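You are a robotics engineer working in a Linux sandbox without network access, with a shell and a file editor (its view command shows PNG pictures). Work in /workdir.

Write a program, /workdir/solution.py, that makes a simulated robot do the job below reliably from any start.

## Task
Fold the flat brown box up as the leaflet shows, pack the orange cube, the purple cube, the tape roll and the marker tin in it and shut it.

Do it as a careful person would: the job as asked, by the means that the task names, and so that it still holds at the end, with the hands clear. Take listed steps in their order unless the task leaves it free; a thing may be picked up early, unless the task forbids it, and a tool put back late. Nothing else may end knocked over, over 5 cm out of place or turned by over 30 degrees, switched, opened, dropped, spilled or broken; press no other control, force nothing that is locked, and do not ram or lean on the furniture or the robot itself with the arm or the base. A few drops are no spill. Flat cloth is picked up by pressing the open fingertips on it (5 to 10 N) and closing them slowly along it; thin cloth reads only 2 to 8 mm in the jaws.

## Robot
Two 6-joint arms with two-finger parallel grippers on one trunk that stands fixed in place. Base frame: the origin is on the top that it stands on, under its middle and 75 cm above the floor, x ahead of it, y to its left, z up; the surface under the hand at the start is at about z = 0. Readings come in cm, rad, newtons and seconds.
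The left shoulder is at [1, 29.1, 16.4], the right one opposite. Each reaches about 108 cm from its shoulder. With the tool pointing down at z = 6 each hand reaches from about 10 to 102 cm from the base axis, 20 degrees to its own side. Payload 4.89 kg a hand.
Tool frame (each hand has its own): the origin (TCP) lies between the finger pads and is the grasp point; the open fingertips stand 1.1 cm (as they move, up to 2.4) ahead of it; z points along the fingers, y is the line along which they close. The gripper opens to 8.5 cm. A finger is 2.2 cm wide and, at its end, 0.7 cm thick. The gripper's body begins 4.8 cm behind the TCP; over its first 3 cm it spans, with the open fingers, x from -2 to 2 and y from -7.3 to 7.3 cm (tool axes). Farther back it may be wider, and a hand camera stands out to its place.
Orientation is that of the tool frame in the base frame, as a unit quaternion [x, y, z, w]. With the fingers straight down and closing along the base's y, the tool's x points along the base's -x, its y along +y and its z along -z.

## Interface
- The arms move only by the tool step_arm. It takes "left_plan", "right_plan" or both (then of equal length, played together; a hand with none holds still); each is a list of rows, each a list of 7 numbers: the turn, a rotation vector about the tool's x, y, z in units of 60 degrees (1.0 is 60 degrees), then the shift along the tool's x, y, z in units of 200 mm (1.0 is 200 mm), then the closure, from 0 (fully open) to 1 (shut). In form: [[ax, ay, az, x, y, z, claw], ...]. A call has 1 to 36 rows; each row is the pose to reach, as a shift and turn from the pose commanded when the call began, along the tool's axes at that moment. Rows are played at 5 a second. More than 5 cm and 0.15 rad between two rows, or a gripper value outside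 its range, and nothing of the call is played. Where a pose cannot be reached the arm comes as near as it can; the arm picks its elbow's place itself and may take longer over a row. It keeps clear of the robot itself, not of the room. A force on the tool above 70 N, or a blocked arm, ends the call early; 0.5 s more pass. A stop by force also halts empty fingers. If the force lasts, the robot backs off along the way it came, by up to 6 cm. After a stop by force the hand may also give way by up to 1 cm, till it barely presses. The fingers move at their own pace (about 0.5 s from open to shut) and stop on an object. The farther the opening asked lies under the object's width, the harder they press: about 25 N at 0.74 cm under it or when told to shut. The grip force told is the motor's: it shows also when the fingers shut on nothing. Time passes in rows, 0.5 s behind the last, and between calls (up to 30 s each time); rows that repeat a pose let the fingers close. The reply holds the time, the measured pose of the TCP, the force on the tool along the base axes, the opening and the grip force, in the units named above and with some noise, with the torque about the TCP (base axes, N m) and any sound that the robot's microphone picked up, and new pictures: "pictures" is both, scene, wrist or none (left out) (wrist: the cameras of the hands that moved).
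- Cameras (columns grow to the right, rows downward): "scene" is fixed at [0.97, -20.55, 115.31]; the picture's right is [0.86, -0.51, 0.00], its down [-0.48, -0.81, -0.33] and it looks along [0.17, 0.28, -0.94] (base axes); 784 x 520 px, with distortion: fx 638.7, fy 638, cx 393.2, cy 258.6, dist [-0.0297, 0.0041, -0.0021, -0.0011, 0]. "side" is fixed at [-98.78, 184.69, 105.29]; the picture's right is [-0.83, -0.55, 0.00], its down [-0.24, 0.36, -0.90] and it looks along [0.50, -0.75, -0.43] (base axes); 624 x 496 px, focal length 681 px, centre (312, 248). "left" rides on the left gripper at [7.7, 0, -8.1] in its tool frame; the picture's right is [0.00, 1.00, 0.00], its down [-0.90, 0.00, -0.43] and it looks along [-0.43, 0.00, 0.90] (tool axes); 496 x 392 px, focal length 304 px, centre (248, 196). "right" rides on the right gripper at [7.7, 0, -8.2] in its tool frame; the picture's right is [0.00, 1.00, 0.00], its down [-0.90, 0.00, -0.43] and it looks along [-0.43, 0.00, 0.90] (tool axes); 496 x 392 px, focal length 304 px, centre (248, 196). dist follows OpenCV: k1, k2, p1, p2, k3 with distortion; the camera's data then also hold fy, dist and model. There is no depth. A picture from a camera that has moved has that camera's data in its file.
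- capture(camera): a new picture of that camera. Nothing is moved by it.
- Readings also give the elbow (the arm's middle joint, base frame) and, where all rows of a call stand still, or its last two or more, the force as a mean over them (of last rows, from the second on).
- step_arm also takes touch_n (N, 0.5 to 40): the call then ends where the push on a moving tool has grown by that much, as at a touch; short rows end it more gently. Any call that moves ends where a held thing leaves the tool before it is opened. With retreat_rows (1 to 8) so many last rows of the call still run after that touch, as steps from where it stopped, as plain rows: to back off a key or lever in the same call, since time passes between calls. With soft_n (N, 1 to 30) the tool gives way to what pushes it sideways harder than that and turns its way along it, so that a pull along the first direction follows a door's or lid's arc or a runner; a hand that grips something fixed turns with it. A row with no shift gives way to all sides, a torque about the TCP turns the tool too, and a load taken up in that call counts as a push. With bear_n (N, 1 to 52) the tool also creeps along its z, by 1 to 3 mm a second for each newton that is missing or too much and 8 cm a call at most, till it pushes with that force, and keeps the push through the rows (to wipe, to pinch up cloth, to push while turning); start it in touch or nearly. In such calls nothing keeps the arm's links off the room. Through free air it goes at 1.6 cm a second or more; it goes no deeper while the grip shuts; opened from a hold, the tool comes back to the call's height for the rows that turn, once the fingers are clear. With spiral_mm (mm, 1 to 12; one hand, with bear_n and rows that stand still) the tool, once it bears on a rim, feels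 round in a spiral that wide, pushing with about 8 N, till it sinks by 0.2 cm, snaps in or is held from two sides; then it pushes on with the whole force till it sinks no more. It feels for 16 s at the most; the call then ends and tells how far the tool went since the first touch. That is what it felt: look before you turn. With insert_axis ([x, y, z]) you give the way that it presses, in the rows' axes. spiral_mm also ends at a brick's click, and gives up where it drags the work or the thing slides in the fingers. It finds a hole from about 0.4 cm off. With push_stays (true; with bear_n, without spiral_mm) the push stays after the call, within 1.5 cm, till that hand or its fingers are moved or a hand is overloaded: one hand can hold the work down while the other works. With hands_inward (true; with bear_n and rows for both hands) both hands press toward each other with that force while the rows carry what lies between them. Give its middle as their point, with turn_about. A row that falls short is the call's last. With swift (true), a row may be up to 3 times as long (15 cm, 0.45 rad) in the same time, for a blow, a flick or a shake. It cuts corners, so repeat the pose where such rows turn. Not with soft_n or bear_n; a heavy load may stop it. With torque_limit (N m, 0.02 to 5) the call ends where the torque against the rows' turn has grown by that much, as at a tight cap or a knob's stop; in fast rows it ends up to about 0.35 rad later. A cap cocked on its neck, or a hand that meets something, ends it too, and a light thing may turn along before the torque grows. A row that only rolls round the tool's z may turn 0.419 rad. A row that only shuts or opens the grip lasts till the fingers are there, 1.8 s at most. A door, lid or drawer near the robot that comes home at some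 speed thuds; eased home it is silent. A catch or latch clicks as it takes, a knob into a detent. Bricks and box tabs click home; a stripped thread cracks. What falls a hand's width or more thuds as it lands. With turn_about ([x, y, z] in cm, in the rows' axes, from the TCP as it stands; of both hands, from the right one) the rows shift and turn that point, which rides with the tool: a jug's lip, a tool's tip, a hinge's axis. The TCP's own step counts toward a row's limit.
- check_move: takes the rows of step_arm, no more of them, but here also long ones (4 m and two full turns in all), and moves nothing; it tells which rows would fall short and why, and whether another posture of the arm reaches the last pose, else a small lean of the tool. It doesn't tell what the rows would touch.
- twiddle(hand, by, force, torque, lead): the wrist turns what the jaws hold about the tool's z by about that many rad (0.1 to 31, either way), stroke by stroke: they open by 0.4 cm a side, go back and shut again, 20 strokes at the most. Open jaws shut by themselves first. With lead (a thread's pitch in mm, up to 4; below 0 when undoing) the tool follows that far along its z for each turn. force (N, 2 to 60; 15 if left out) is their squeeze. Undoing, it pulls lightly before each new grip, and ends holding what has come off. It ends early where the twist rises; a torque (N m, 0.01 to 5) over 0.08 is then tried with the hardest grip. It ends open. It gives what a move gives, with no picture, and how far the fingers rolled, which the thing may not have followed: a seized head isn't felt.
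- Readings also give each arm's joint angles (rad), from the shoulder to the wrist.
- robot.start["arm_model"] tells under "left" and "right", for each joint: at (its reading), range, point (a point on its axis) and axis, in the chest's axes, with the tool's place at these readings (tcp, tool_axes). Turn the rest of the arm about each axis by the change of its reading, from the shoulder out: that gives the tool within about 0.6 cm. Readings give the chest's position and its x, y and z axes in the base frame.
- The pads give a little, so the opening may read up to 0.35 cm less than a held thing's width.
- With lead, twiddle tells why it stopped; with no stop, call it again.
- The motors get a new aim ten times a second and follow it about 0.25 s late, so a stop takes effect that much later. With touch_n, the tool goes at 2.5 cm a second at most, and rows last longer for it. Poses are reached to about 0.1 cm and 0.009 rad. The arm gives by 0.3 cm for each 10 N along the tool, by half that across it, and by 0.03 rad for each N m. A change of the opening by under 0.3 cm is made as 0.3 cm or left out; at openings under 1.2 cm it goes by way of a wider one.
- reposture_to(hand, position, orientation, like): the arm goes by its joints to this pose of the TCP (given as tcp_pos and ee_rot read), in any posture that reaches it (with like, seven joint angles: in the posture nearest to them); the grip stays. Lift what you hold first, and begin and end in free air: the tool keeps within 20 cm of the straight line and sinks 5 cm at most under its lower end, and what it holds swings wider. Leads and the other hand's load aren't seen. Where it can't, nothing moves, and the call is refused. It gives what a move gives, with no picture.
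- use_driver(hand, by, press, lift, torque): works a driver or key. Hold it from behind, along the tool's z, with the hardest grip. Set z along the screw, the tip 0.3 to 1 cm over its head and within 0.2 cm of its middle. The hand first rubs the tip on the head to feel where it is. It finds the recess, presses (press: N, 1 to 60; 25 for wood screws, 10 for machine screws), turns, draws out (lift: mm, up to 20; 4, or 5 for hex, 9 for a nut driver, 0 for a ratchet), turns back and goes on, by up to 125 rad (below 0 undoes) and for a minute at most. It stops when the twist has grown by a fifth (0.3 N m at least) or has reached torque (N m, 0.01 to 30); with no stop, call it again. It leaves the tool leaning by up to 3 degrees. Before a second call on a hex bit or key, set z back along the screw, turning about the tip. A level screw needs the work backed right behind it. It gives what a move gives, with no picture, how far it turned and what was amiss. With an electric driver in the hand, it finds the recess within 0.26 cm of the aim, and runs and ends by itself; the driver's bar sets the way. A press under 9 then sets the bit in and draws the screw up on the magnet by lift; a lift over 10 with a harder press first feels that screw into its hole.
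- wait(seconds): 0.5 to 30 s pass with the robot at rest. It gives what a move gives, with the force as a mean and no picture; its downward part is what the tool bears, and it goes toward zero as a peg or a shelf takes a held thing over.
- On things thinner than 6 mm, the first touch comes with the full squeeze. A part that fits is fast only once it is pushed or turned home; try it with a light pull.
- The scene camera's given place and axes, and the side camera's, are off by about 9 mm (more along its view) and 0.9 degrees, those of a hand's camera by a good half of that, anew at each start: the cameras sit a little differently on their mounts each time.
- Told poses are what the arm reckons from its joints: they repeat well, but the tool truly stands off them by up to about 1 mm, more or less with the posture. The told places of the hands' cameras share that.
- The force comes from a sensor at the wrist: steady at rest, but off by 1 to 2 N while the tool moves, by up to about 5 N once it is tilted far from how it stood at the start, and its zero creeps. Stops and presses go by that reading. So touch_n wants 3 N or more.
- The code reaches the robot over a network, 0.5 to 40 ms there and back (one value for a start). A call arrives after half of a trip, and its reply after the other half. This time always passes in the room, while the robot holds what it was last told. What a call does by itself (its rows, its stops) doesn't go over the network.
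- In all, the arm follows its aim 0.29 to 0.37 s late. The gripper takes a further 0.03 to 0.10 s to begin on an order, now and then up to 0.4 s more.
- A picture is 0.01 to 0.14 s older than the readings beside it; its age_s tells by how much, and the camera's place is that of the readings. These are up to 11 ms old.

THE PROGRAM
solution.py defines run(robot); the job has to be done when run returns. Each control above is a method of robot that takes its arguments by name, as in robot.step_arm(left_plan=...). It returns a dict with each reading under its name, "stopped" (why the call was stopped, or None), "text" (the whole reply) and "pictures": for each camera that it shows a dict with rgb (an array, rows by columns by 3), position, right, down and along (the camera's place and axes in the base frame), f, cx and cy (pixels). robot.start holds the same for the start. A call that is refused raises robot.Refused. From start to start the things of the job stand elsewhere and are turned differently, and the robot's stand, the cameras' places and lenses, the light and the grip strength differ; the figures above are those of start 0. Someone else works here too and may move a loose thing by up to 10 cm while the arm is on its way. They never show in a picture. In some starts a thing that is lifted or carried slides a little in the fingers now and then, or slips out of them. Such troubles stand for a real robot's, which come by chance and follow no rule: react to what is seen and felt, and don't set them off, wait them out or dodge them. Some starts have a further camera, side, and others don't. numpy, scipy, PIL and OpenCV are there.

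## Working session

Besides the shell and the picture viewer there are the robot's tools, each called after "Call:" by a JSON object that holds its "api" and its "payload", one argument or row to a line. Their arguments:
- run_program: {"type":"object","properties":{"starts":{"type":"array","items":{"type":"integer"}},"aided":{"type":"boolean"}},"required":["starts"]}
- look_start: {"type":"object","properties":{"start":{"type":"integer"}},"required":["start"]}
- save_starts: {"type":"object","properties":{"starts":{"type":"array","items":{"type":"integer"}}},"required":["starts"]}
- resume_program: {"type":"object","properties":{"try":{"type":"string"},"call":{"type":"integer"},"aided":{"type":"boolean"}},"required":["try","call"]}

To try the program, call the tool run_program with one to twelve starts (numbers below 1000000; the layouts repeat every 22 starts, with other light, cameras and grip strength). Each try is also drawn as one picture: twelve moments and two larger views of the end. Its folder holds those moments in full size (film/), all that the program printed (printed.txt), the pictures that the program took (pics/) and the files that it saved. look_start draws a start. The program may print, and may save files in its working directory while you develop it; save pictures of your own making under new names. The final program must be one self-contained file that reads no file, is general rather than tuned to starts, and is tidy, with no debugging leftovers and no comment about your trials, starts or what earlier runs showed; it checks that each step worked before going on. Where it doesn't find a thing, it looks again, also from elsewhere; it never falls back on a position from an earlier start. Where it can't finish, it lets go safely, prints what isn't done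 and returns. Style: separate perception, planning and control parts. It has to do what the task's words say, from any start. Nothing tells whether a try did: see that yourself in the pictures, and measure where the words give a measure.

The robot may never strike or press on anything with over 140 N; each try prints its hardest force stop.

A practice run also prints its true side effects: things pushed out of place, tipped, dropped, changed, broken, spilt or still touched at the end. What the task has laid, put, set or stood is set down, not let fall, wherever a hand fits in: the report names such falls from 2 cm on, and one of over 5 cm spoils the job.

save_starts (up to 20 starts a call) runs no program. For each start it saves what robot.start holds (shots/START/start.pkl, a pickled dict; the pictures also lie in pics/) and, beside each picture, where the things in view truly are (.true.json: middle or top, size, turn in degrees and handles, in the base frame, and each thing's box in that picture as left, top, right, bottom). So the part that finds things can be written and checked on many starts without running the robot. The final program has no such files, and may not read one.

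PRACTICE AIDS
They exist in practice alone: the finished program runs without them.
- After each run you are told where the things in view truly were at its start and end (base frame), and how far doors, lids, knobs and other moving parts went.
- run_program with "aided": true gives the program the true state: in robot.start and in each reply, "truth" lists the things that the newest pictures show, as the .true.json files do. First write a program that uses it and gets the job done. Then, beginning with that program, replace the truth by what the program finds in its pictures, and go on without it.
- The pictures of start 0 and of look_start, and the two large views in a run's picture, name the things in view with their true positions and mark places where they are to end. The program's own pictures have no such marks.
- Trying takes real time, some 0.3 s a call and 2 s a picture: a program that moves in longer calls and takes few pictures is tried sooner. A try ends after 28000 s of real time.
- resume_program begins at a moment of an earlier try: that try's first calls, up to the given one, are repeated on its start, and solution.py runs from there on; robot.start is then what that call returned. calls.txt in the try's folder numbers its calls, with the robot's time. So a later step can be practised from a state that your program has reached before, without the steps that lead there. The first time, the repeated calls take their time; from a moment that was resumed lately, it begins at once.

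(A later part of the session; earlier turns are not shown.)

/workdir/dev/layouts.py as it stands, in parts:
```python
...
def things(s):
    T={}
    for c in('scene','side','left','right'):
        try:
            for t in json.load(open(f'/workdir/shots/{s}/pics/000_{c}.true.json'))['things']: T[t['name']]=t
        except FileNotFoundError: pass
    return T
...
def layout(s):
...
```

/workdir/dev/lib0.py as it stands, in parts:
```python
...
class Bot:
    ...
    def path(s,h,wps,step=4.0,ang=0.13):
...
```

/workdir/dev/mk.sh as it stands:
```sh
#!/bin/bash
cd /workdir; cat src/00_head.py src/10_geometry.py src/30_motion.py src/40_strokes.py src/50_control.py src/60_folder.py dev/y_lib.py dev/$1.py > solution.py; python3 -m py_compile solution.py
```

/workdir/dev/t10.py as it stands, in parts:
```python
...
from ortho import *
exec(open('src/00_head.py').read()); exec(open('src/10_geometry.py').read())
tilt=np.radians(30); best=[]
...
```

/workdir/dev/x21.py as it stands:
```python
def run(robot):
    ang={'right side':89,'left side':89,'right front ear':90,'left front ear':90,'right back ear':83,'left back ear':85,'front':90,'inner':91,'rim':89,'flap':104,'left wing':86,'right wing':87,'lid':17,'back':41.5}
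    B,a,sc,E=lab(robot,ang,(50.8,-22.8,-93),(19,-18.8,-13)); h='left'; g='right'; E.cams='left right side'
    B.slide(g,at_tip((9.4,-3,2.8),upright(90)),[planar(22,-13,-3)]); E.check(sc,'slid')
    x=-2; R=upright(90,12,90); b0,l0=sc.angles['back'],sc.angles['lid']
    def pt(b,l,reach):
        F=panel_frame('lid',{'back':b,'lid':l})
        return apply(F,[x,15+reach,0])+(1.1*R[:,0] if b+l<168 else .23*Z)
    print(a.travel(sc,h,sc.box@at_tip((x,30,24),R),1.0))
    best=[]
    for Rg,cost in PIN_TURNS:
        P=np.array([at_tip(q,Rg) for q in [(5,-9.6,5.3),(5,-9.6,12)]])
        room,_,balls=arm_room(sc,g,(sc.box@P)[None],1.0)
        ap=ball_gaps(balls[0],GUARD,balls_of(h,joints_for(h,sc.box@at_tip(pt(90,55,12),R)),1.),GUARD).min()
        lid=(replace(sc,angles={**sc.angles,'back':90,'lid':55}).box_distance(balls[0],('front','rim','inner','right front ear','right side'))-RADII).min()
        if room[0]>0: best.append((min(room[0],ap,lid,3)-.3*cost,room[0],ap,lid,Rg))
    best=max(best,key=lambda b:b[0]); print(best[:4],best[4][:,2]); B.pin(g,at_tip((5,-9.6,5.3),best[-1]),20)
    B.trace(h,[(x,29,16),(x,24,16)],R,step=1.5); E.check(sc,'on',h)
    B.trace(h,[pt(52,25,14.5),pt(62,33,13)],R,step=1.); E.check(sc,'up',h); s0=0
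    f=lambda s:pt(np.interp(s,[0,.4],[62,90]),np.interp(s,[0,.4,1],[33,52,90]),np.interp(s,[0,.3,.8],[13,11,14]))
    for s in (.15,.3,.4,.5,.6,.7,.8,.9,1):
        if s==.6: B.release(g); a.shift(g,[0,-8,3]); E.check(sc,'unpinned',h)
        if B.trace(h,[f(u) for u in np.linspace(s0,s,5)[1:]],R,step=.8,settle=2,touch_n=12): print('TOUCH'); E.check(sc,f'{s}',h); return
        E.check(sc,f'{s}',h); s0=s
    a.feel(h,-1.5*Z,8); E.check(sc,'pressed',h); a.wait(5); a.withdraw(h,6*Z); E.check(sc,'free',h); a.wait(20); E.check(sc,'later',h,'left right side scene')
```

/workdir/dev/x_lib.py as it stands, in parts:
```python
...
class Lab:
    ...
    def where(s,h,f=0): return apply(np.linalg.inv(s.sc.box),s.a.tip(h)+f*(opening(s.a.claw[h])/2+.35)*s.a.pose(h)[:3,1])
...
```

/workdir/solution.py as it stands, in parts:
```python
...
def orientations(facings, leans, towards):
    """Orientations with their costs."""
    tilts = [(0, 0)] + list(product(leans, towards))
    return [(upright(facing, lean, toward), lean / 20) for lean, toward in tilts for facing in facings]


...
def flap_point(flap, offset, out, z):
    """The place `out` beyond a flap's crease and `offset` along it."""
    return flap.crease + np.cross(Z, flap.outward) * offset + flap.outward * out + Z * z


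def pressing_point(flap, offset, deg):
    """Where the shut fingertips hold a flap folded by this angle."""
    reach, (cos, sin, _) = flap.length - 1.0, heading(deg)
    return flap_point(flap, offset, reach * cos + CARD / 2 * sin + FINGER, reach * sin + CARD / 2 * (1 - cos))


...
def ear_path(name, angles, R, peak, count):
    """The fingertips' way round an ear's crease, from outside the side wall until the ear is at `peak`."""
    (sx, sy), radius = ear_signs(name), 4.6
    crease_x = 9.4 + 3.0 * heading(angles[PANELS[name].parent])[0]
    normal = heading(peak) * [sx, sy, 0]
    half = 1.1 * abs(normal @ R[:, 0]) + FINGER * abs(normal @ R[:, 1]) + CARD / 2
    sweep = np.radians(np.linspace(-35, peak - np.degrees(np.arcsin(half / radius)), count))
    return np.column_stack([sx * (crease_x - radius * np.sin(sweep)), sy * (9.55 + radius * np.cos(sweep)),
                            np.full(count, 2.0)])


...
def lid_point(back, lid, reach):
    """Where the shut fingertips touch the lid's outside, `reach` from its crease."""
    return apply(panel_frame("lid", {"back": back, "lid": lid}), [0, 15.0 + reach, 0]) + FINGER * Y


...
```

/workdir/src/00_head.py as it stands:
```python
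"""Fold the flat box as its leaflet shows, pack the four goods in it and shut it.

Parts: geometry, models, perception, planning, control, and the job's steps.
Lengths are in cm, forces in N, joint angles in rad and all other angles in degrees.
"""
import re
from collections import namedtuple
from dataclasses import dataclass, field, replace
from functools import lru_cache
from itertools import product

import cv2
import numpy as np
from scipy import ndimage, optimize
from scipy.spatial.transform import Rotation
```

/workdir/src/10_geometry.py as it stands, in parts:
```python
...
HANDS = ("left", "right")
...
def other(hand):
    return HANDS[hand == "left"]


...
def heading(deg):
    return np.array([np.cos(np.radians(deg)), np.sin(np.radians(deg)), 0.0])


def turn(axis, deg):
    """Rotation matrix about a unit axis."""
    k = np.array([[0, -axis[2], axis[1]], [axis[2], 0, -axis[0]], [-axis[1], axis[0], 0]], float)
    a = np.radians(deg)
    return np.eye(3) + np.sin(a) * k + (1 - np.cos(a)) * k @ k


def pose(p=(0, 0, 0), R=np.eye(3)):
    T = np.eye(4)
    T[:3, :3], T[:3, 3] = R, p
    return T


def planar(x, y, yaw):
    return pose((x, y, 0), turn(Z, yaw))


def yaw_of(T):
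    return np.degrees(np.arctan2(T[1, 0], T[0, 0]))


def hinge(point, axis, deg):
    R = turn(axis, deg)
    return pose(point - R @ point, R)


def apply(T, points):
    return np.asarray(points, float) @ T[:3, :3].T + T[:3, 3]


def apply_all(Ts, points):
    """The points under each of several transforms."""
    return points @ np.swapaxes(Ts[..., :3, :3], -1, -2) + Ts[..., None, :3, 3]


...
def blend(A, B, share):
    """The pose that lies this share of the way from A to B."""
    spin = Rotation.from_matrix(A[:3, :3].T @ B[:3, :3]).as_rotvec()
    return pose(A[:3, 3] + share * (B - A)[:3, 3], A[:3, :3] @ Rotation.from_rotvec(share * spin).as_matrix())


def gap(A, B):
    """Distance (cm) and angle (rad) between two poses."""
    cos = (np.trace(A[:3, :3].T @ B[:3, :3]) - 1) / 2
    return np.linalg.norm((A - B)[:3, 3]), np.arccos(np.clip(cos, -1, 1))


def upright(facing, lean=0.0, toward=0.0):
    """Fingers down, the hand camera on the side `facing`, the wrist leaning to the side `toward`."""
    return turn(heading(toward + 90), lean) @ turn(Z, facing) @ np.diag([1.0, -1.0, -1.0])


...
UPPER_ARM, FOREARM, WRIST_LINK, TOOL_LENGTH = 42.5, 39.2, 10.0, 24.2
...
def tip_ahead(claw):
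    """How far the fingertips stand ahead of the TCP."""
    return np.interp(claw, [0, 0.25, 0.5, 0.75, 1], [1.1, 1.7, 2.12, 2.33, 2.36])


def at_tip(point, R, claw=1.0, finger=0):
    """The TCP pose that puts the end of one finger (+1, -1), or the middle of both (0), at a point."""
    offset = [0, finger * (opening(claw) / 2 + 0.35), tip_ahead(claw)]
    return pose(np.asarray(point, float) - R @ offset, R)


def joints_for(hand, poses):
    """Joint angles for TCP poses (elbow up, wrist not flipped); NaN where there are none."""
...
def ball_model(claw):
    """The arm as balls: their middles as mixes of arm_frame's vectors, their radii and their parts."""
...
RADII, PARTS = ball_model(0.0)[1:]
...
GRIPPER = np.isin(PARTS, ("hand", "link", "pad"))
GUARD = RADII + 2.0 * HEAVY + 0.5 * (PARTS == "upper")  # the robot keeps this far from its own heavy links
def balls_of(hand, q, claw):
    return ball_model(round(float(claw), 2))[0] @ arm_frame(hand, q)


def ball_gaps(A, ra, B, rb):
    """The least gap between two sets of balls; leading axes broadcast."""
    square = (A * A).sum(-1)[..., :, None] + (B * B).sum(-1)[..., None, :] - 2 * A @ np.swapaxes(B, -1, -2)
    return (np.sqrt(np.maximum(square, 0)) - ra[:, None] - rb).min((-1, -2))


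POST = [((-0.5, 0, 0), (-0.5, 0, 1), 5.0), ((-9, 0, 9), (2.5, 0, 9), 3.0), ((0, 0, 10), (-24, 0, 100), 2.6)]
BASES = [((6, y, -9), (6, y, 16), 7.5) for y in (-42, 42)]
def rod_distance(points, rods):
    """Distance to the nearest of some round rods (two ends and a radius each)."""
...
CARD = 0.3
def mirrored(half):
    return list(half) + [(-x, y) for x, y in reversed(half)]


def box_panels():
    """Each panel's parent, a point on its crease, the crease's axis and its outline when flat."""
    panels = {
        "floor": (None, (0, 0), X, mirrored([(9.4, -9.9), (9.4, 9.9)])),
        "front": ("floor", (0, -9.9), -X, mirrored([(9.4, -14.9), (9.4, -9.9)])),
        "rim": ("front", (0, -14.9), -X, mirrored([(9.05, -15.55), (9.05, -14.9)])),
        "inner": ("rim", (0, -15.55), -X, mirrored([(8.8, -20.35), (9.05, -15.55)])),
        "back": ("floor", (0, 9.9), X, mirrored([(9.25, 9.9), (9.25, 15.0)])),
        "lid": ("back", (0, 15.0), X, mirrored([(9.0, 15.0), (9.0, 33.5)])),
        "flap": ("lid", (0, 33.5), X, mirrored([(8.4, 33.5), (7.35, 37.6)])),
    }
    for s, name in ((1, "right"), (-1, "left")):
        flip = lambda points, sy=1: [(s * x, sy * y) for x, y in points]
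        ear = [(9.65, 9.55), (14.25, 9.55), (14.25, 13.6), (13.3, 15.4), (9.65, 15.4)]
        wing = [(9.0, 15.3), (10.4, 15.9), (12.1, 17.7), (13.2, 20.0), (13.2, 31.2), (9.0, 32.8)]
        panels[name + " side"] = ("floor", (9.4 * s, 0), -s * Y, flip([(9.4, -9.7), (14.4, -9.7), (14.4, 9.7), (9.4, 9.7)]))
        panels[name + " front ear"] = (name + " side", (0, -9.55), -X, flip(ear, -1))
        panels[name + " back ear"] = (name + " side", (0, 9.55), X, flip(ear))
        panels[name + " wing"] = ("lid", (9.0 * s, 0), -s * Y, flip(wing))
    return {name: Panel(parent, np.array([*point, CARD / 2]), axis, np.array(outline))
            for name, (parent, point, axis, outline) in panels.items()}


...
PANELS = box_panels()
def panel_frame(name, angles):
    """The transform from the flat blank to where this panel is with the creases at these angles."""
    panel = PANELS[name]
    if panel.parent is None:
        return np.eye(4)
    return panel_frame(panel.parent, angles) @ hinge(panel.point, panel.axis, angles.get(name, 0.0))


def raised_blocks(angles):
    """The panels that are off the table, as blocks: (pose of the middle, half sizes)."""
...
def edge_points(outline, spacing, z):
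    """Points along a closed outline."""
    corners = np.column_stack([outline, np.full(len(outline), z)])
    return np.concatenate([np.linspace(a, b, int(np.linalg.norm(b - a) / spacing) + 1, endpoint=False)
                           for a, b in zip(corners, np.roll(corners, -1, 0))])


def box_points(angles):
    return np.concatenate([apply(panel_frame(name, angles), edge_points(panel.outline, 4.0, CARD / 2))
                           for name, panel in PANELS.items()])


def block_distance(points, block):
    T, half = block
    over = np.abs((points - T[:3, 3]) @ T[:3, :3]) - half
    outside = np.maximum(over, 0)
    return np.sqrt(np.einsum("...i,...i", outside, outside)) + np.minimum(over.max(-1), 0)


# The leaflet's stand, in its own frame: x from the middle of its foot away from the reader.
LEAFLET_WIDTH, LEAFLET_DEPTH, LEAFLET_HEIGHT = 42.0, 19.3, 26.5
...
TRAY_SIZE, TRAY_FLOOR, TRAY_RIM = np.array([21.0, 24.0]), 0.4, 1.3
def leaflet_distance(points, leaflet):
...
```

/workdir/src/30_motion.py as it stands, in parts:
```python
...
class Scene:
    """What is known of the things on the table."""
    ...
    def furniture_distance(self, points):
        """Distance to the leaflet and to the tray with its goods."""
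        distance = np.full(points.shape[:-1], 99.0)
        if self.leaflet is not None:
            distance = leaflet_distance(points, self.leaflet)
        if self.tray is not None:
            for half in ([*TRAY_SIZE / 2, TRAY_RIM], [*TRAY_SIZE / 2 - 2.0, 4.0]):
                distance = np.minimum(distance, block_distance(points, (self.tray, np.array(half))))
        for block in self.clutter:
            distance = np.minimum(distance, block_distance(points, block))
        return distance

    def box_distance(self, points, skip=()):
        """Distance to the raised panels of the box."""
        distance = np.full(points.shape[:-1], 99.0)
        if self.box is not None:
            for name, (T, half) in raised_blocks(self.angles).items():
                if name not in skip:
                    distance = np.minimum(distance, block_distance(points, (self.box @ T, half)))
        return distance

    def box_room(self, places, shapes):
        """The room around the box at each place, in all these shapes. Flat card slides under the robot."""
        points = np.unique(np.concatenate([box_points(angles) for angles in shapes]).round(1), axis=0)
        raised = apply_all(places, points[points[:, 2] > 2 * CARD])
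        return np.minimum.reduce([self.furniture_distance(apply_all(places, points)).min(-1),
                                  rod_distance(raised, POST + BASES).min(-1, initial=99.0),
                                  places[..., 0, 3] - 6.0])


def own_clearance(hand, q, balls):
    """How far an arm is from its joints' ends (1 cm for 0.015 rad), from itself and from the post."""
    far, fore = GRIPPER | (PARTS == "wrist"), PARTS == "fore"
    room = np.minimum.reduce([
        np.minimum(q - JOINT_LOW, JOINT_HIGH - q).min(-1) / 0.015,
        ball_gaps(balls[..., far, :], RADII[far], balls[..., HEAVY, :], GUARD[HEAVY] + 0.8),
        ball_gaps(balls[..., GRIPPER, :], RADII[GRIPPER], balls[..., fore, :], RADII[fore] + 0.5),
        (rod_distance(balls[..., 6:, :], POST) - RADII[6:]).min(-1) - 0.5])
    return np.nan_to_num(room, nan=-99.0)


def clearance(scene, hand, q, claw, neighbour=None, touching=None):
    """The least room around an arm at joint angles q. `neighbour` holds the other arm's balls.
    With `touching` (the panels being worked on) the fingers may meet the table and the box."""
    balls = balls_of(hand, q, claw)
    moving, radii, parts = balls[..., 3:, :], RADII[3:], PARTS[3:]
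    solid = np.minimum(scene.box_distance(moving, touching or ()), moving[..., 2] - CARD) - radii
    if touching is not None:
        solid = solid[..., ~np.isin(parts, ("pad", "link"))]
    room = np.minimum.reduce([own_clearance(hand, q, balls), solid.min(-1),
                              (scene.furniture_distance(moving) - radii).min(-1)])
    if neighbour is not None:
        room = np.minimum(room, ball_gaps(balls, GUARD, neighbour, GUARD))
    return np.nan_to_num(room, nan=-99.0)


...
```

```bash
cd /workdir; mkdir -p old; cp -r src old/src1; python3 - <<'E'
s=open('src/10_geometry.py').read()
s=s.replace('''mirrored([(9.0, 15.0), (9.0, 33.5)])),
        "flap": ("lid", (0, 33.5), X, mirrored([(8.4, 33.5), (7.35, 37.6)])),''','''mirrored([(8.85, 15.0), (8.85, 33.7)])),
        "flap": ("lid", (0, 33.7), X, mirrored([(8.4, 33.7), (7.35, 37.75)])),''')
s=s.replace("wing = [(9.0, 15.3), (10.4, 15.9), (12.1, 17.7), (13.2, 20.0), (13.2, 31.2), (9.0, 32.8)]","wing = [(8.85, 15.3), (10.05, 15.8), (11.05, 16.8), (12.05, 18.3), (12.9, 20.0), (12.9, 31.1), (8.85, 32.8)]")
s=s.replace('("lid", (9.0 * s, 0)','("lid", (8.85 * s, 0)')
s=s.replace("edge_points(panel.outline, 4.0, CARD / 2)","edge_points(panel.outline, 2.0, CARD / 2)")
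s=s.replace('''def ball_gaps(A, ra, B, rb):
    """The least gap between two sets of balls; leading axes broadcast."""
    square = (A * A).sum(-1)[..., :, None] + (B * B).sum(-1)[..., None, :] - 2 * A @ np.swapaxes(B, -1, -2)
    return (np.sqrt(np.maximum(square, 0)) - ra[:, None] - rb).min((-1, -2))
''','''def gripper_balls(poses, claw):
    return apply_all(poses, ball_model(round(float(claw), 2))[0][GRIPPER, 6:] - TOOL_LENGTH * Z)


def ball_gaps(A, ra, B, rb):
    """The least gap between two sets of balls; leading axes broadcast."""
    A, B = A.astype(np.float32), B.astype(np.float32)
    gaps = A @ np.swapaxes(-2 * B, -1, -2)
    gaps += (A * A).sum(-1)[..., :, None]
    gaps += (B * B).sum(-1)[..., None, :] + 0.01
    np.sqrt(gaps, out=gaps)
    gaps -= (ra[:, None] + rb).astype(np.float32)
    return gaps.min((-1, -2))
''')
open('src/10_geometry.py','w').write(s)
s=open('src/00_head.py').read()
s=s.replace("from scipy import ndimage, optimize\n","from scipy import ndimage, optimize, sparse\nfrom scipy.sparse.csgraph import dijkstra\n")
open('src/00_head.py','w').write(s)
s=open('src/30_motion.py').read()
i=s.index("    def box_room"); j=s.index("def own_clearance")
s=s[:i].rstrip()+"\n\n\n"+s[j:]
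s=s.replace('''def clearance(scene, hand, q, claw, neighbour=None, touching=None):
    """The least room around an arm at joint angles q. `neighbour` holds the other arm's balls.
    With `touching` (the panels being worked on) the fingers may meet the table and the box."""
    balls = balls_of(hand, q, claw)
    moving, radii, parts = balls[..., 3:, :], RADII[3:], PARTS[3:]
    solid = np.minimum(scene.box_distance(moving, touching or ()), moving[..., 2] - CARD) - radii
    if touching is not None:
        solid = solid[..., ~np.isin(parts, ("pad", "link"))]
    room = np.minimum.reduce([own_clearance(hand, q, balls), solid.min(-1),
                              (scene.furniture_distance(moving) - radii).min(-1)])
''','''def clearance(scene, hand, q, claw, neighbour=None):
    """The least room around an arm at joint angles q. `neighbour` holds the other arm's balls."""
    balls = balls_of(hand, q, claw)
    moving = balls[..., 3:, :]
    solid = np.minimum.reduce([scene.box_distance(moving), scene.furniture_distance(moving), moving[..., 2] - CARD])
    room = np.minimum(own_clearance(hand, q, balls), (solid - RADII[3:]).min(-1))
''')
s=s.replace('''    def box_distance(self, points, skip=()):
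        """Distance to the raised panels of the box."""
        distance = np.full(points.shape[:-1], 99.0)
        if self.box is not None:
            for name, (T, half) in raised_blocks(self.angles).items():
                if name not in skip:
                    distance = np.minimum(distance, block_distance(points, (self.box @ T, half)))
        return distance
''','''    def box_distance(self, points):
        """Distance to the raised panels of the box."""
        blocks = raised_blocks(self.angles).values() if self.box is not None else ()
        return blocks_distance(points, [(self.box @ T, half) for T, half in blocks])
''')
s=s.replace('''        distance = np.full(points.shape[:-1], 99.0)
        if self.leaflet is not None:
            distance = leaflet_distance(points, self.leaflet)
        if self.tray is not None:
            for half in ([*TRAY_SIZE / 2, TRAY_RIM], [*TRAY_SIZE / 2 - 2.0, 4.0]):
                distance = np.minimum(distance, block_distance(points, (self.tray, np.array(half))))
        for block in self.clutter:
            distance = np.minimum(distance, block_distance(points, block))
        return distance
''','''        blocks = list(self.clutter)
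        if self.tray is not None:
            blocks += [(self.tray, np.array([*TRAY_SIZE / 2, TRAY_RIM])), (self.tray, np.array([*TRAY_SIZE / 2 - 2.0, 4.0]))]
        distance = blocks_distance(points, blocks)
        return distance if self.leaflet is None else np.minimum(distance, leaflet_distance(points, self.leaflet))
''')
open('src/30_motion.py','w').write(s)
s=open('src/10_geometry.py').read()
s=s.replace('''# The leaflet's stand, in''','''def blocks_distance(points, blocks):
    distance = np.full(points.shape[:-1], 99.0)
    for block in blocks:
        distance = np.minimum(distance, block_distance(points, block))
    return distance


# The leaflet's stand, in''')
open('src/10_geometry.py','w').write(s)
E
cat > src/40_strokes.py <<'E'
# ======================================================================================
# Planning: the strokes that fold the box, in the box's frame
# ======================================================================================
# A role is one hand's share in a stroke: alternative rows of key poses, each with its room toward
# the box and its cost. A helper's `beside` names the worker's key poses that it has to keep clear of.
Role = namedtuple("Role", "poses claw rooms costs beside")
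Variant = namedtuple("Variant", "offset work helps")
Stroke = namedtuple("Stroke", "name variants points tall")
Flap = namedtuple("Flap", "crease outward length offsets pin_backs")

SIGN = {"right": 1.0, "left": -1.0}
FLAPS = {"right side": Flap(9.4 * X, X, 5.0, (0, -5, 5), (16.0,)),
         "left side": Flap(-9.4 * X, -X, 5.0, (0, -5, 5), (16.0,)),
         "inner": Flap(-15.2 * Y, -Y, 5.15, (0,), (18.5, 22.0)),
         "flap": Flap(33.7 * Y, Y, 4.0, (0, -4, 4), (13.0, 15.5))}
FINGER = 0.63  # from the tool's axis to the outer face of the shut fingers
RIM_Y, RIM_Z = -9.55, 5.3
LID_GRIP = 15.85  # how far from its crease the fingertips hold the lid


def orientations(facings, leans=(), towards=(), cost=1.0):
    """Orientations with their costs."""
    tilts = [(0, 0)] + list(product(leans, towards))
    return [(upright(facing, lean, toward), cost * lean / 20) for lean, toward in tilts for facing in facings]


PIN_TURNS = orientations(range(0, 360, 45), (12, 24), range(0, 360, 45), 0.5)


def make_role(rows, claw=1.0, beside=None, shapes=(), touching=()):
    """A role from pairs of key poses and cost. Those that would hit the box in one of `shapes` are left out."""
    poses, costs = np.array([poses for poses, _ in rows]), np.array([cost for _, cost in rows])
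    blocks = [block for angles in shapes for name, block in raised_blocks(angles).items() if name not in touching]
    rooms = (blocks_distance(gripper_balls(poses, claw), blocks) - RADII[GRIPPER]).min((-1, -2)) + 1.2
    return Role(poses[rooms > 0], claw, rooms[rooms > 0], costs[rooms > 0], beside)


def tips_at(points, R, claw=1.0):
    return [at_tip(point, R, claw) for point in points]


def pin_role(points, shapes, beside, touching=(), turns=PIN_TURNS):
    """Pressing on the box with the shut fingers."""
    rows = [(tips_at([np.add(p, 7 * Z), p], R), cost) for p in points for R, cost in turns]
    return make_role(rows, 1.0, beside, shapes, touching)


def make_stroke(name, variants, shapes, sway=(np.eye(4),)):
    """`shapes` are the crease angles that the box goes through, `sway` the ways it may shift meanwhile."""
    points = np.concatenate([apply(T, box_points(angles)) for angles in shapes for T in sway])
    tall = [(T, half) for angles in shapes for T, half in raised_blocks(angles).values() if T[2, 3] > 7.0]
    return Stroke(name, variants, points, tall)


def flap_point(flap, offset, out, z):
    """The place `out` beyond a flap's crease and `offset` along it."""
    return flap.crease + np.cross(Z, flap.outward) * offset + flap.outward * out + Z * z


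def pressing_point(flap, offset, deg):
    """Where the shut fingertips hold a flap folded by this angle."""
    reach, (cos, sin, _) = flap.length - 1.0, heading(deg)
    return flap_point(flap, offset, reach * cos + CARD / 2 * sin + FINGER, reach * sin + CARD / 2 * (1 - cos))


def flap_stroke(name, angles, peak):
    """Lifts a flat flap by its edge and folds it over. The inner wall then draws the front wall up."""
    flap = FLAPS[name]
    along = np.degrees(np.arctan2(*flap.outward[1::-1])) + np.array([90, -90])
    shapes = [{**angles, name: deg} for deg in (0, 15, 60, 100, peak)]
    shapes += [{**angles, "front": deg} for deg in (15, 45, 90) if name == "inner"]
    variants = []
    for offset in flap.offsets:
        tips = [flap_point(flap, offset, flap.length + 1.5, z) for z in (8, 0)] + [pressing_point(flap, offset, peak)]
        tips += [(0, -11, 13), (0, -9.9, 8)] * (name == "inner")
        work = make_role([(tips_at(tips, R), cost + abs(offset) / 20) for R, cost in orientations(along, (10,), along, 2)])
        pins = [flap_point(flap, offset, -back, CARD) for back in flap.pin_backs]
        variants.append(Variant(offset, work, [pin_role(pins, shapes, range(1, len(tips)))]))
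    return make_stroke(name, variants, shapes)


def ear_signs(name):
    return SIGN[name.split()[0]], 1.0 if "back" in name else -1.0


def sweep_angles(normal, R, radius, start, peak, count):
    """The angles (rad) that shut fingers go through round an upright crease to push its flap to `peak`."""
    half = 1.1 * abs(normal @ R[:, 0]) + FINGER * abs(normal @ R[:, 1]) + CARD / 2
    return np.radians(np.linspace(start, peak - np.degrees(np.arcsin(half / radius)), count))


def ear_path(name, angles, R, peak, count):
    """The fingertips' way round an ear's crease, from outside the side wall until the ear is at `peak`."""
    (sx, sy), radius = ear_signs(name), 4.6
    crease_x = 9.4 + 3.0 * heading(angles[PANELS[name].parent])[0]
    sweep = sweep_angles(heading(peak) * [sx, sy, 0], R, radius, -35, peak, count)
    return np.column_stack([sx * (crease_x - radius * np.sin(sweep)), sy * (9.55 + radius * np.cos(sweep)),
                            np.full(count, 2.0)])


def ear_stroke(name, angles, peak):
    sx, sy = ear_signs(name)
    shapes = [{**angles, name: deg} for deg in (0, 45, 90)]
    rows = []
    for R, cost in orientations(range(0, 360, 45), (8,), (90 * sy, 90 - 90 * sx), 3):
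        tips = ear_path(name, angles, R, peak, 3)
        rows.append((tips_at([tips[0] + 7 * Z, *tips], R), cost))
    pins = [(x * sx, y * sy, CARD) for x, y in [(-5, 0), (0, -5), (5, -5), (-5, -5)]]
    return make_stroke(name, [Variant(0, make_role(rows), [pin_role(pins, shapes, (1, 2, 3))])], shapes)


def roll_stroke(angles):
    """Rolls the inner wall over the ears and pinches it, while the other hand presses its tabs home."""
    shapes = [angles, {**angles, "front": 90, "inner": 30}]
    variants = []
    for x in (5, -5):
        tips = [(x, -19, 12), (x, -17, 7.5), (x, -6.8, 5.8), (x, RIM_Y, 2.0)]
        work = make_role([(tips_at(tips, R), cost) for R, cost in orientations((0, 180), (10,), (0, 180), 2)], 0.6)
        pin = pin_role([(-0.6 * x, 5, CARD), (-x, 3, CARD)], shapes, (1, 2))
        press = pin_role([(-1.2 * x, RIM_Y, RIM_Z)], (), (2, 3), turns=orientations(range(0, 360, 45), (10,), (0, 180), 2))
        variants.append(Variant(x, work, [pin, press]))
    return make_stroke("roll", variants, shapes)


def riding_point(deg):
    """Where the leading fingertip bears on the lid's bent flap to swing the lid up to this angle."""
    along = np.interp(deg, [0, 28, 90], [34.35, 33.5, 33.25])
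    return apply(panel_frame("lid", {"lid": deg}), [0, along, 2.0]) + 0.3 * Y


def holding_pose(facing, back):
    """The pose in which the hand holds the lid upright with the back wall at this angle.
    It leans against the lid's crease, which would otherwise give in place of the back wall's."""
    angles = {"back": back, "lid": 90 - back + np.interp(back, [0, 50, 82], [0, 2, 4])}
    tip = apply(panel_frame("lid", angles), [0, 15 + LID_GRIP, CARD])
    return at_tip(tip, upright(facing, np.interp(back, [0, 30, 82], [0, 0, 20]), 90))


def wing_path(sign, R, peak, count, grip):
    """The fingertips' way round a wing's crease while the other hand's tips hold the upright lid at `grip`."""
    radius = 3.3
    sweep = sweep_angles(heading(90 - peak) * [sign, 1, 0], R, radius, -50, peak, count)
    return grip + np.column_stack([sign * (8.85 + radius * np.cos(sweep)), 0.15 - radius * np.sin(sweep),
                                   np.full(count, -1.8)])


def lid_stroke(angles, peak, held):
    """Swings the lid up, stands the back wall up by it and holds it, at `held`, while the wings are folded."""
    shapes = [{**angles, "lid": deg} for deg in (0, 10, 45, 90)]
    holding = {**angles, "back": held, "lid": 90 - held, "flap": 172}
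    rows = []
    for facing in (0, 180):
        tips = [riding_point(0) + [0, 4, 7], *(riding_point(deg) + 1.75 * Y for deg in (0, 45, 90))]
        rows.append((tips_at(tips, upright(facing)) + [holding_pose(facing, back) for back in (0, 82, held)], 0.0))
    helps = [pin_role([(0, -3, CARD), (0, -5.5, CARD)], shapes + [holding], (1, 3, 4, 5))]
    grip = apply(holding_pose(0, held), [0, 0, tip_ahead(1.0)])
    for side, sign in SIGN.items():
        turns = orientations(range(0, 360, 45), (15, 25, 35), [270 + sign * deg for deg in (0, 45, 90)], 0.5)
        paths = [(wing_path(sign, R, peak, 4, grip), R, cost) for R, cost in turns]
        helps.append(make_role([(tips_at([tips[0] + 6 * Z, *tips], R), cost) for tips, R, cost in paths],
                               1.0, (6,), [holding], (side + " wing",)))
    sway = [hinge(grip, Z, deg) for deg in (0, -7, 7)]
    return make_stroke("lid", [Variant(0, make_role(rows, 0.7), helps)], shapes + [{**holding, "back": 45, "lid": 20}], sway)


def shutting_point(R, x, back, lid, reach=14.0):
    """Where the shut fingertips touch the lid's outside, `reach` from its crease."""
    frame = panel_frame("lid", {"back": back, "lid": lid})
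    sides = R[:, :2].T @ -frame[:3, 2]
    corner = R[:, :2] @ (np.tanh(8 * sides) * [1.1, FINGER])
    return apply(frame, [x, 15.0 + reach, 0]) + corner


def shut_stroke(angles):
    shapes = [angles] + [{**angles, "back": back, "lid": lid} for back, lid in ((62, 33), (90, 55), (90, 90))]
    variants = []
    for x in (-2, 2):
        rows = []
        for facing, (lean, toward) in product((90, 270), [(12, 90), (20, 45), (20, 135), (22, 90)]):
            R = upright(facing, lean, toward)
            tips = [(x, 30, 24), (x, 30, 15)] + [shutting_point(R, x, *both) for both in ((62, 33), (90, 55), (90, 90))]
            rows.append((tips_at(tips, R), (lean - 12) / 20 + 0.5 * (facing == 270)))
        pin = pin_role([(-2.5 * x, RIM_Y, RIM_Z)], shapes[:3], (2, 3), ("front", "rim", "inner", "right front ear", "left front ear"))
        variants.append(Variant(x, make_role(rows), [pin]))
    return make_stroke("shut", variants, shapes)


# ======================================================================================
# Planning: which hand does what
# ======================================================================================
Plan = namedtuple("Plan", "score room stroke hand offset work helps")
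AMPLE = 3.0  # more room than this is no gain


def arm_room(scene, hand, poses, claw, tall=()):
    """The room around an arm in these poses, and its balls. `tall` are blocks that its links must miss."""
    q = joints_for(hand, poses)
    balls = balls_of(hand, q, claw)
    room = np.minimum.reduce([own_clearance(hand, q, balls),
                              (scene.furniture_distance(balls[..., 3:, :]) - RADII[3:]).min(-1),
                              (blocks_distance(balls[..., ~GRIPPER, :], tall) - RADII[~GRIPPER]).min(-1)])
    return np.nan_to_num(room, nan=-99.0), balls


def role_options(scene, role, hand, tall, bound):
    """The rows of a role that score over `bound` with the box where it lies: numbers, rooms, the arm's balls."""
    poses = scene.box @ role.poses
    q = joints_for(hand, poses)
    with np.errstate(invalid="ignore"):
        smooth = np.abs(np.diff(q, axis=1)).max((1, 2), initial=0.0) < 2.5
    rows, rooms = np.flatnonzero(smooth), np.minimum(role.rooms, AMPLE)[smooth]
    for key in np.roll(range(poses.shape[1]), -1):
        if len(rows):
            rooms = np.minimum(rooms, arm_room(scene, hand, poses[rows, key], role.claw, tall)[0])
            good = rooms - role.costs[rows] > bound
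            rows, rooms = rows[good], rooms[good]
    order = np.argsort(role.costs[rows] - rooms, kind="stable")
    return rows[order], rooms[order], balls_of(hand, q[rows[order]], role.claw)


def plan_variant(scene, stroke, variant, hand, bound):
    tall, work, best = [(scene.box @ T, half) for T, half in stroke.tall], variant.work, None
    rows, rooms, balls = role_options(scene, work, hand, tall, bound)
    helpers = []
    for role in variant.helps if len(rows) else ():
        helpers.append((role, *role_options(scene, role, other(hand), tall, bound)))
        if not len(helpers[-1][1]):
            return None
    for row, room, keys in list(zip(rows, rooms, balls))[:6]:
        cost, helps, leeway = work.costs[row], [], 0.0
        for role, help_rows, help_rooms, help_balls in helpers:
            if room - cost <= bound:
                break
            apart = np.min([ball_gaps(help_balls[:, 1:], GUARD, keys[key], GUARD).min(1) for key in role.beside], 0)
            both = np.minimum(apart, help_rooms)
            j = np.argmax(both - role.costs[help_rows] + 0.02 * np.minimum(apart, 8))
            room, leeway = min(room, both[j]), max(leeway, role.costs[help_rows[j]])
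            helps.append(role.poses[help_rows[j]])
        if len(helps) == len(helpers) and room - cost - leeway > bound:
            best = Plan(room - cost - leeway, room, stroke, hand, variant.offset, work.poses[row], helps)
            bound = best.score
    return best


def plan_stroke(scene, stroke, bound=-3.0):
    """The best choice of hands and poses for a stroke with the box where it lies; None if none beats `bound`."""
    best = None
    for variant, hand in product(stroke.variants, HANDS):
        best = plan_variant(scene, stroke, variant, hand, best.score if best else bound) or best
    return best


# ======================================================================================
# Planning: where the box has to lie, and how it gets there
# ======================================================================================
class Table:
    """The room around the box at every place of a lattice, and the cheapest ways there from where it lies."""
    XS, YS, YAWS = np.arange(6.0, 47), np.arange(-32.0, 35), np.arange(-100.0, 101, 5)
    CELL, RIM = 0.5, 45.0

    def __init__(self, scene):
        xs, ys = (np.arange(a[0] - self.RIM, a[-1] + self.RIM, self.CELL) for a in (self.XS, self.YS))
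        ground = np.stack([*np.meshgrid(xs, ys, indexing="ij"), np.full((len(xs), len(ys)), 0.5)], -1)
        self.scene, self.corner = scene, ground[0, 0, :2]
        self.flat_map = scene.furniture_distance(ground).astype(np.float32)
        self.raised_map = np.minimum(self.flat_map, rod_distance(ground, POST[:1] + BASES) + 0.5).astype(np.float32)
        self.points = box_points(scene.angles)

    def maps_for(self, points):
        """Pairs of distance map and points. Flat card slides under the robot's feet, raised card does not."""
        raised = points[:, 2] > 2 * CARD
        thinned = lambda part: np.unique((part[:, :2] / self.CELL).round(), axis=0) * self.CELL
        return (self.flat_map, thinned(points[~raised])), (self.raised_map, thinned(points[raised]))

    def room_at(self, places, points):
        rooms = []
        for distances, part in self.maps_for(points):
            cells = (apply_all(places, np.column_stack([part, 0 * part[:, 0]]))[..., :2] - self.corner) / self.CELL
            rooms.append(ndimage.map_coordinates(distances, np.moveaxis(cells, -1, 0), order=1, mode="nearest")
                         .min(-1, initial=99.0))
        return np.minimum(*rooms)

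    def room_all_over(self, points):
        rooms = np.full((len(self.XS), len(self.YS), len(self.YAWS)), 99.0, np.float32)
        for (distances, part), (k, yaw) in product(self.maps_for(points), enumerate(self.YAWS)):
            room = rooms[..., k].copy()
            for i, j in ((part @ turn(Z, yaw)[:2, :2].T + self.RIM) / self.CELL).round().astype(int):
                np.minimum(room, distances[i::2, j::2][:len(self.XS), :len(self.YS)], out=room)
            rooms[..., k] = room
        return rooms

    def place(self, node):
        return planar(self.XS[node[0]], self.YS[node[1]], self.YAWS[node[2]])

    def explore(self):
        """Finds the effort of sliding the box to each place. Narrow passages count many times over."""
        rooms, box = self.room_all_over(self.points), self.scene.box
        here = tuple(np.abs(axis - value).argmin() for axis, value in
                     zip((self.XS, self.YS, self.YAWS), (*box[:2, 3], yaw_of(box))))
        toll = np.where(rooms >= min(0.2, rooms[here] - 0.4), 1 + 3 * np.maximum(2 - rooms, 0) ** 2, np.inf)
        number, links = np.arange(rooms.size).reshape(rooms.shape), []
        for step in list(product((1, 0, -1), repeat=3))[:13]:
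            a, b = (tuple(slice(max(-s * way, 0), n - max(s * way, 0)) for s, n in zip(step, rooms.shape)) for way in (1, -1))
            length = np.linalg.norm(np.multiply(step, (1, 1, 1.3))) * (toll[a] + toll[b]) / 2
            free = np.isfinite(length)
            links.append((length[free], number[a][free], number[b][free]))
        lengths, starts, ends = map(np.concatenate, zip(*links))
        graph = sparse.csr_matrix((lengths, (starts, ends)), (rooms.size,) * 2)
        effort, self.before = dijkstra(graph, False, number[here], return_predecessors=True)
        self.effort = effort.reshape(rooms.shape)

    def best_place(self, stroke, samples=150):
        """The reachable place where a stroke has most room for little effort: its node and the plan there."""
        rooms, rng = self.room_all_over(stroke.points), np.random.default_rng(0)
        penalty = 0.5 * np.maximum(2.0 - rooms, 0) + 0.01 * self.effort
        penalty[rooms < 0.3] = np.inf
        nodes = np.argwhere(np.isfinite(penalty))
        nodes = nodes[rng.permutation(len(nodes))[:samples]]
        found, tried = [(-6.0, None, None)], set()

        def consider(node, bound):
            node = tuple(np.clip(node, 0, np.array(rooms.shape) - 1))
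            if node not in tried and bound + penalty[node] < AMPLE:
                tried.add(node)
                plan = plan_stroke(replace(self.scene, box=self.place(node)), stroke, bound + penalty[node])
                if plan:
                    found.append((plan.score - penalty[node], node, plan))
                    found.sort(key=lambda entry: -entry[0])

        for node in sorted(map(tuple, nodes), key=lambda node: penalty[node]):
            consider(node, found[0][0] - 0.7 * (found[0][0] < 1.0))
        for spread in np.linspace(3.0, 0.7, samples if len(found) > 1 else 0):
            node = found[rng.integers(min(len(found) - 1, int(spread + 0.5)))][1]
            consider(node + rng.normal(0, spread, 3).round().astype(int), found[0][0] + 0.05)
        return found[0]

    def way_to(self, node):
        """Places, about 1 cm apart, from where the box lies to a node, straight wherever that is no tighter."""
        numbers = [np.ravel_multi_index(node, self.effort.shape)]
        while self.before[numbers[-1]] >= 0:
            numbers.append(self.before[numbers[-1]])
        stops = [self.scene.box] + [self.place(np.unravel_index(n, self.effort.shape)) for n in numbers[-2::-1] or numbers]
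        rooms, way, i = np.minimum(self.room_at(np.array(stops), self.points), 2.0), [stops[0]], 0
        while i < len(stops) - 1:
            for j in range(len(stops) - 1, i, -1):
                distance, angle = gap(stops[i], stops[j])
                line = np.array([blend(stops[i], stops[j], s) for s in np.linspace(0, 1, int(distance + 15 * angle) + 2)])
                needed = np.interp(np.linspace(i, j, len(line)), range(len(rooms)), rooms) - 0.4
                if j == i + 1 or (self.room_at(line, self.points) >= needed).all():
                    way, i = way + list(line[1:]), j
                    break
        return np.array(way)
E
cat > dev/feas2.py <<'E'
import sys,time,json; sys.path.insert(0,'/workdir/dev')
exec(''.join(open(f'/workdir/src/{n}.py').read() for n in ('00_head','10_geometry','30_motion','40_strokes')))
import layouts
np.set_printoptions(precision=1,suppress=True)
def scene_of(s):
    L=layouts.layout(s); sc=Scene(planar(*L['box'][0],L['box'][1]),{},planar(*L['leaflet'][0],L['leaflet'][1]+90)@pose([-9.65,0,0]),planar(*L['tray'][0],L['tray'][1]))
    T=layouts.things(s); B=L['box'][0][1]<0; dx=5*(not B); dy=45*(not B)
    sc.clutter=((planar(48.1+dx,10.1+dy,0),np.array([4.5,4.5,8])),(planar(28.3+dx,43.3+dy,-4),np.array([12,9,8.])),(planar(43.6+dx,-83.6+dy,142),np.array([4.5,7,9.])),(planar(77+dx,-39.8+dy,0),np.array([15,19,9.])))
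    return sc
STEPS=[[('right side',80),('left side',80)],[(f'{a} {b} ear',83) for b in ('front','back') for a in ('right','left')],[('inner',23)],[('roll',0)],[('flap',62)],[('lid',0)],[('shut',0)]]
def stroke_of(n,A):
    if 'ear' in n: return ear_stroke(n,A,145)
    if n=='roll': return roll_stroke(A)
    if n=='lid': return lid_stroke(A,158,62)
    if n=='shut': return shut_stroke(A)
    return flap_stroke(n,A,152 if 'side' in n else 113)
def after(n,v,A):
    if n=='roll': A.update({'front':90,'rim':90,'inner':90,'right side':90,'left side':90,'right front ear':90,'left front ear':90})
    elif n=='lid': A.update({'back':42,'lid':18,'flap':104,'right wing':87,'left wing':87})
    else: A[n]=v
    if n=='inner': A['front']=47
if __name__=='__main__':
  for s in map(int,sys.argv[1:]):
    sc=scene_of(s); out=[]; t0=time.time()
    for step in STEPS:
        step=dict(step)
        while step:
            strokes=[stroke_of(n,sc.angles) for n in step]; tb=Table(sc)
            plans=[p for p in (plan_stroke(sc,k,0) for k in strokes if tb.room_at(sc.box[None],k.points)[0]>.5) if p and p.room>1.2]
            tag=''
            if plans: p=max(plans,key=lambda p:p.score)
            else:
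                tb.explore(); best=(-9,None,None)
                for k in strokes:
                    best=max(best,tb.best_place(k),key=lambda b:b[0])
                    if best[0]>1: break
                if best[1] is None: out.append(f'[{strokes[0].name} NONE]'); n=strokes[0].name; after(n,step.pop(n),sc.angles); continue
                way=tb.way_to(best[1]); p=best[2]; sc.box=way[-1]
                tag=f'@{sc.box[0,3]:.0f},{sc.box[1,3]:.0f},{yaw_of(sc.box):.0f}({len(way)}|{tb.room_at(way,tb.points).min():.1f}|{tb.room_at(way[-1:],p.stroke.points)[0]:.1f})'
            n=p.stroke.name; out.append(f"{''.join(w[0] for w in n.split()).upper() if ' ' in n else n}{tag}:{p.hand[0]}{p.room:.1f}"); after(n,step.pop(n),sc.angles)
    print(s,f'{time.time()-t0:.0f}s',' '.join(out),flush=True)
E
export OMP_NUM_THREADS=1; python3 dev/feas2.py 0 11 & python3 dev/feas2.py 9 15; wait
```

```text
0 18s RS:r3.0 LS:l2.8 RFE:r2.8 LFE@19,17,30(13|3.8|3.8):r3.0 RBE@25,13,15(13|2.8|2.8):l3.0 LBE@17,11,45(18|1.7|2.2):l2.9 inner:r3.0 roll:l3.0 flap@22,10,75(14|5.4|6.5):l3.0 lid@12,16,80(14|3.5|1.8):l1.0 shut@7,17,95(11|2.3|2.3):l3.0
9 24s RS:r3.0 LS@12,22,20(11|3.0|1.5):l2.8 RFE:r2.8 LFE@7,16,80(28|1.3|2.1):r3.0 RBE@16,10,-5(39|0.9|0.9):l2.9 LBE@7,15,50(30|0.9|1.3):l3.0 inner:r3.0 roll:l1.7 flap:l2.5 lid@12,16,80(14|2.3|1.8):l1.0 shut@7,16,90(9|2.0|2.0):l3.0
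11 22s RS:l3.0 LS@16,-18,-20(17|3.7|3.2):r2.8 RBE:l3.0 RFE@21,-12,0(15|3.7|6.8):r3.0 LFE@17,-5,90(40|1.5|2.0):r3.0 LBE@16,-15,50(23|1.6|2.1):r3.0 inner:r3.0 roll@17,-11,55(7|4.7|4.7):l3.0 flap@23,-19,-5(27|2.6|2.6):l3.0 lid:l2.2 shut:l1.7
15 32s RS@7,16,-15(15|0.3|4.5):r3.0 LS@7,14,-30(7|1.3|1.3):l2.8 RBE:r2.9 RFE@6,19,-5(13|1.3|2.0):r3.0 LFE@6,19,70(33|1.7|3.1):r3.0 LBE:l3.0 inner@6,19,45(8|1.8|1.9):r3.0 roll@9,16,75(14|1.9|3.0):r2.8 flap:l1.7 lid@12,16,80(6|3.9|1.8):l1.0 shut@7,16,90(9|2.0|2.0):l3.0
```

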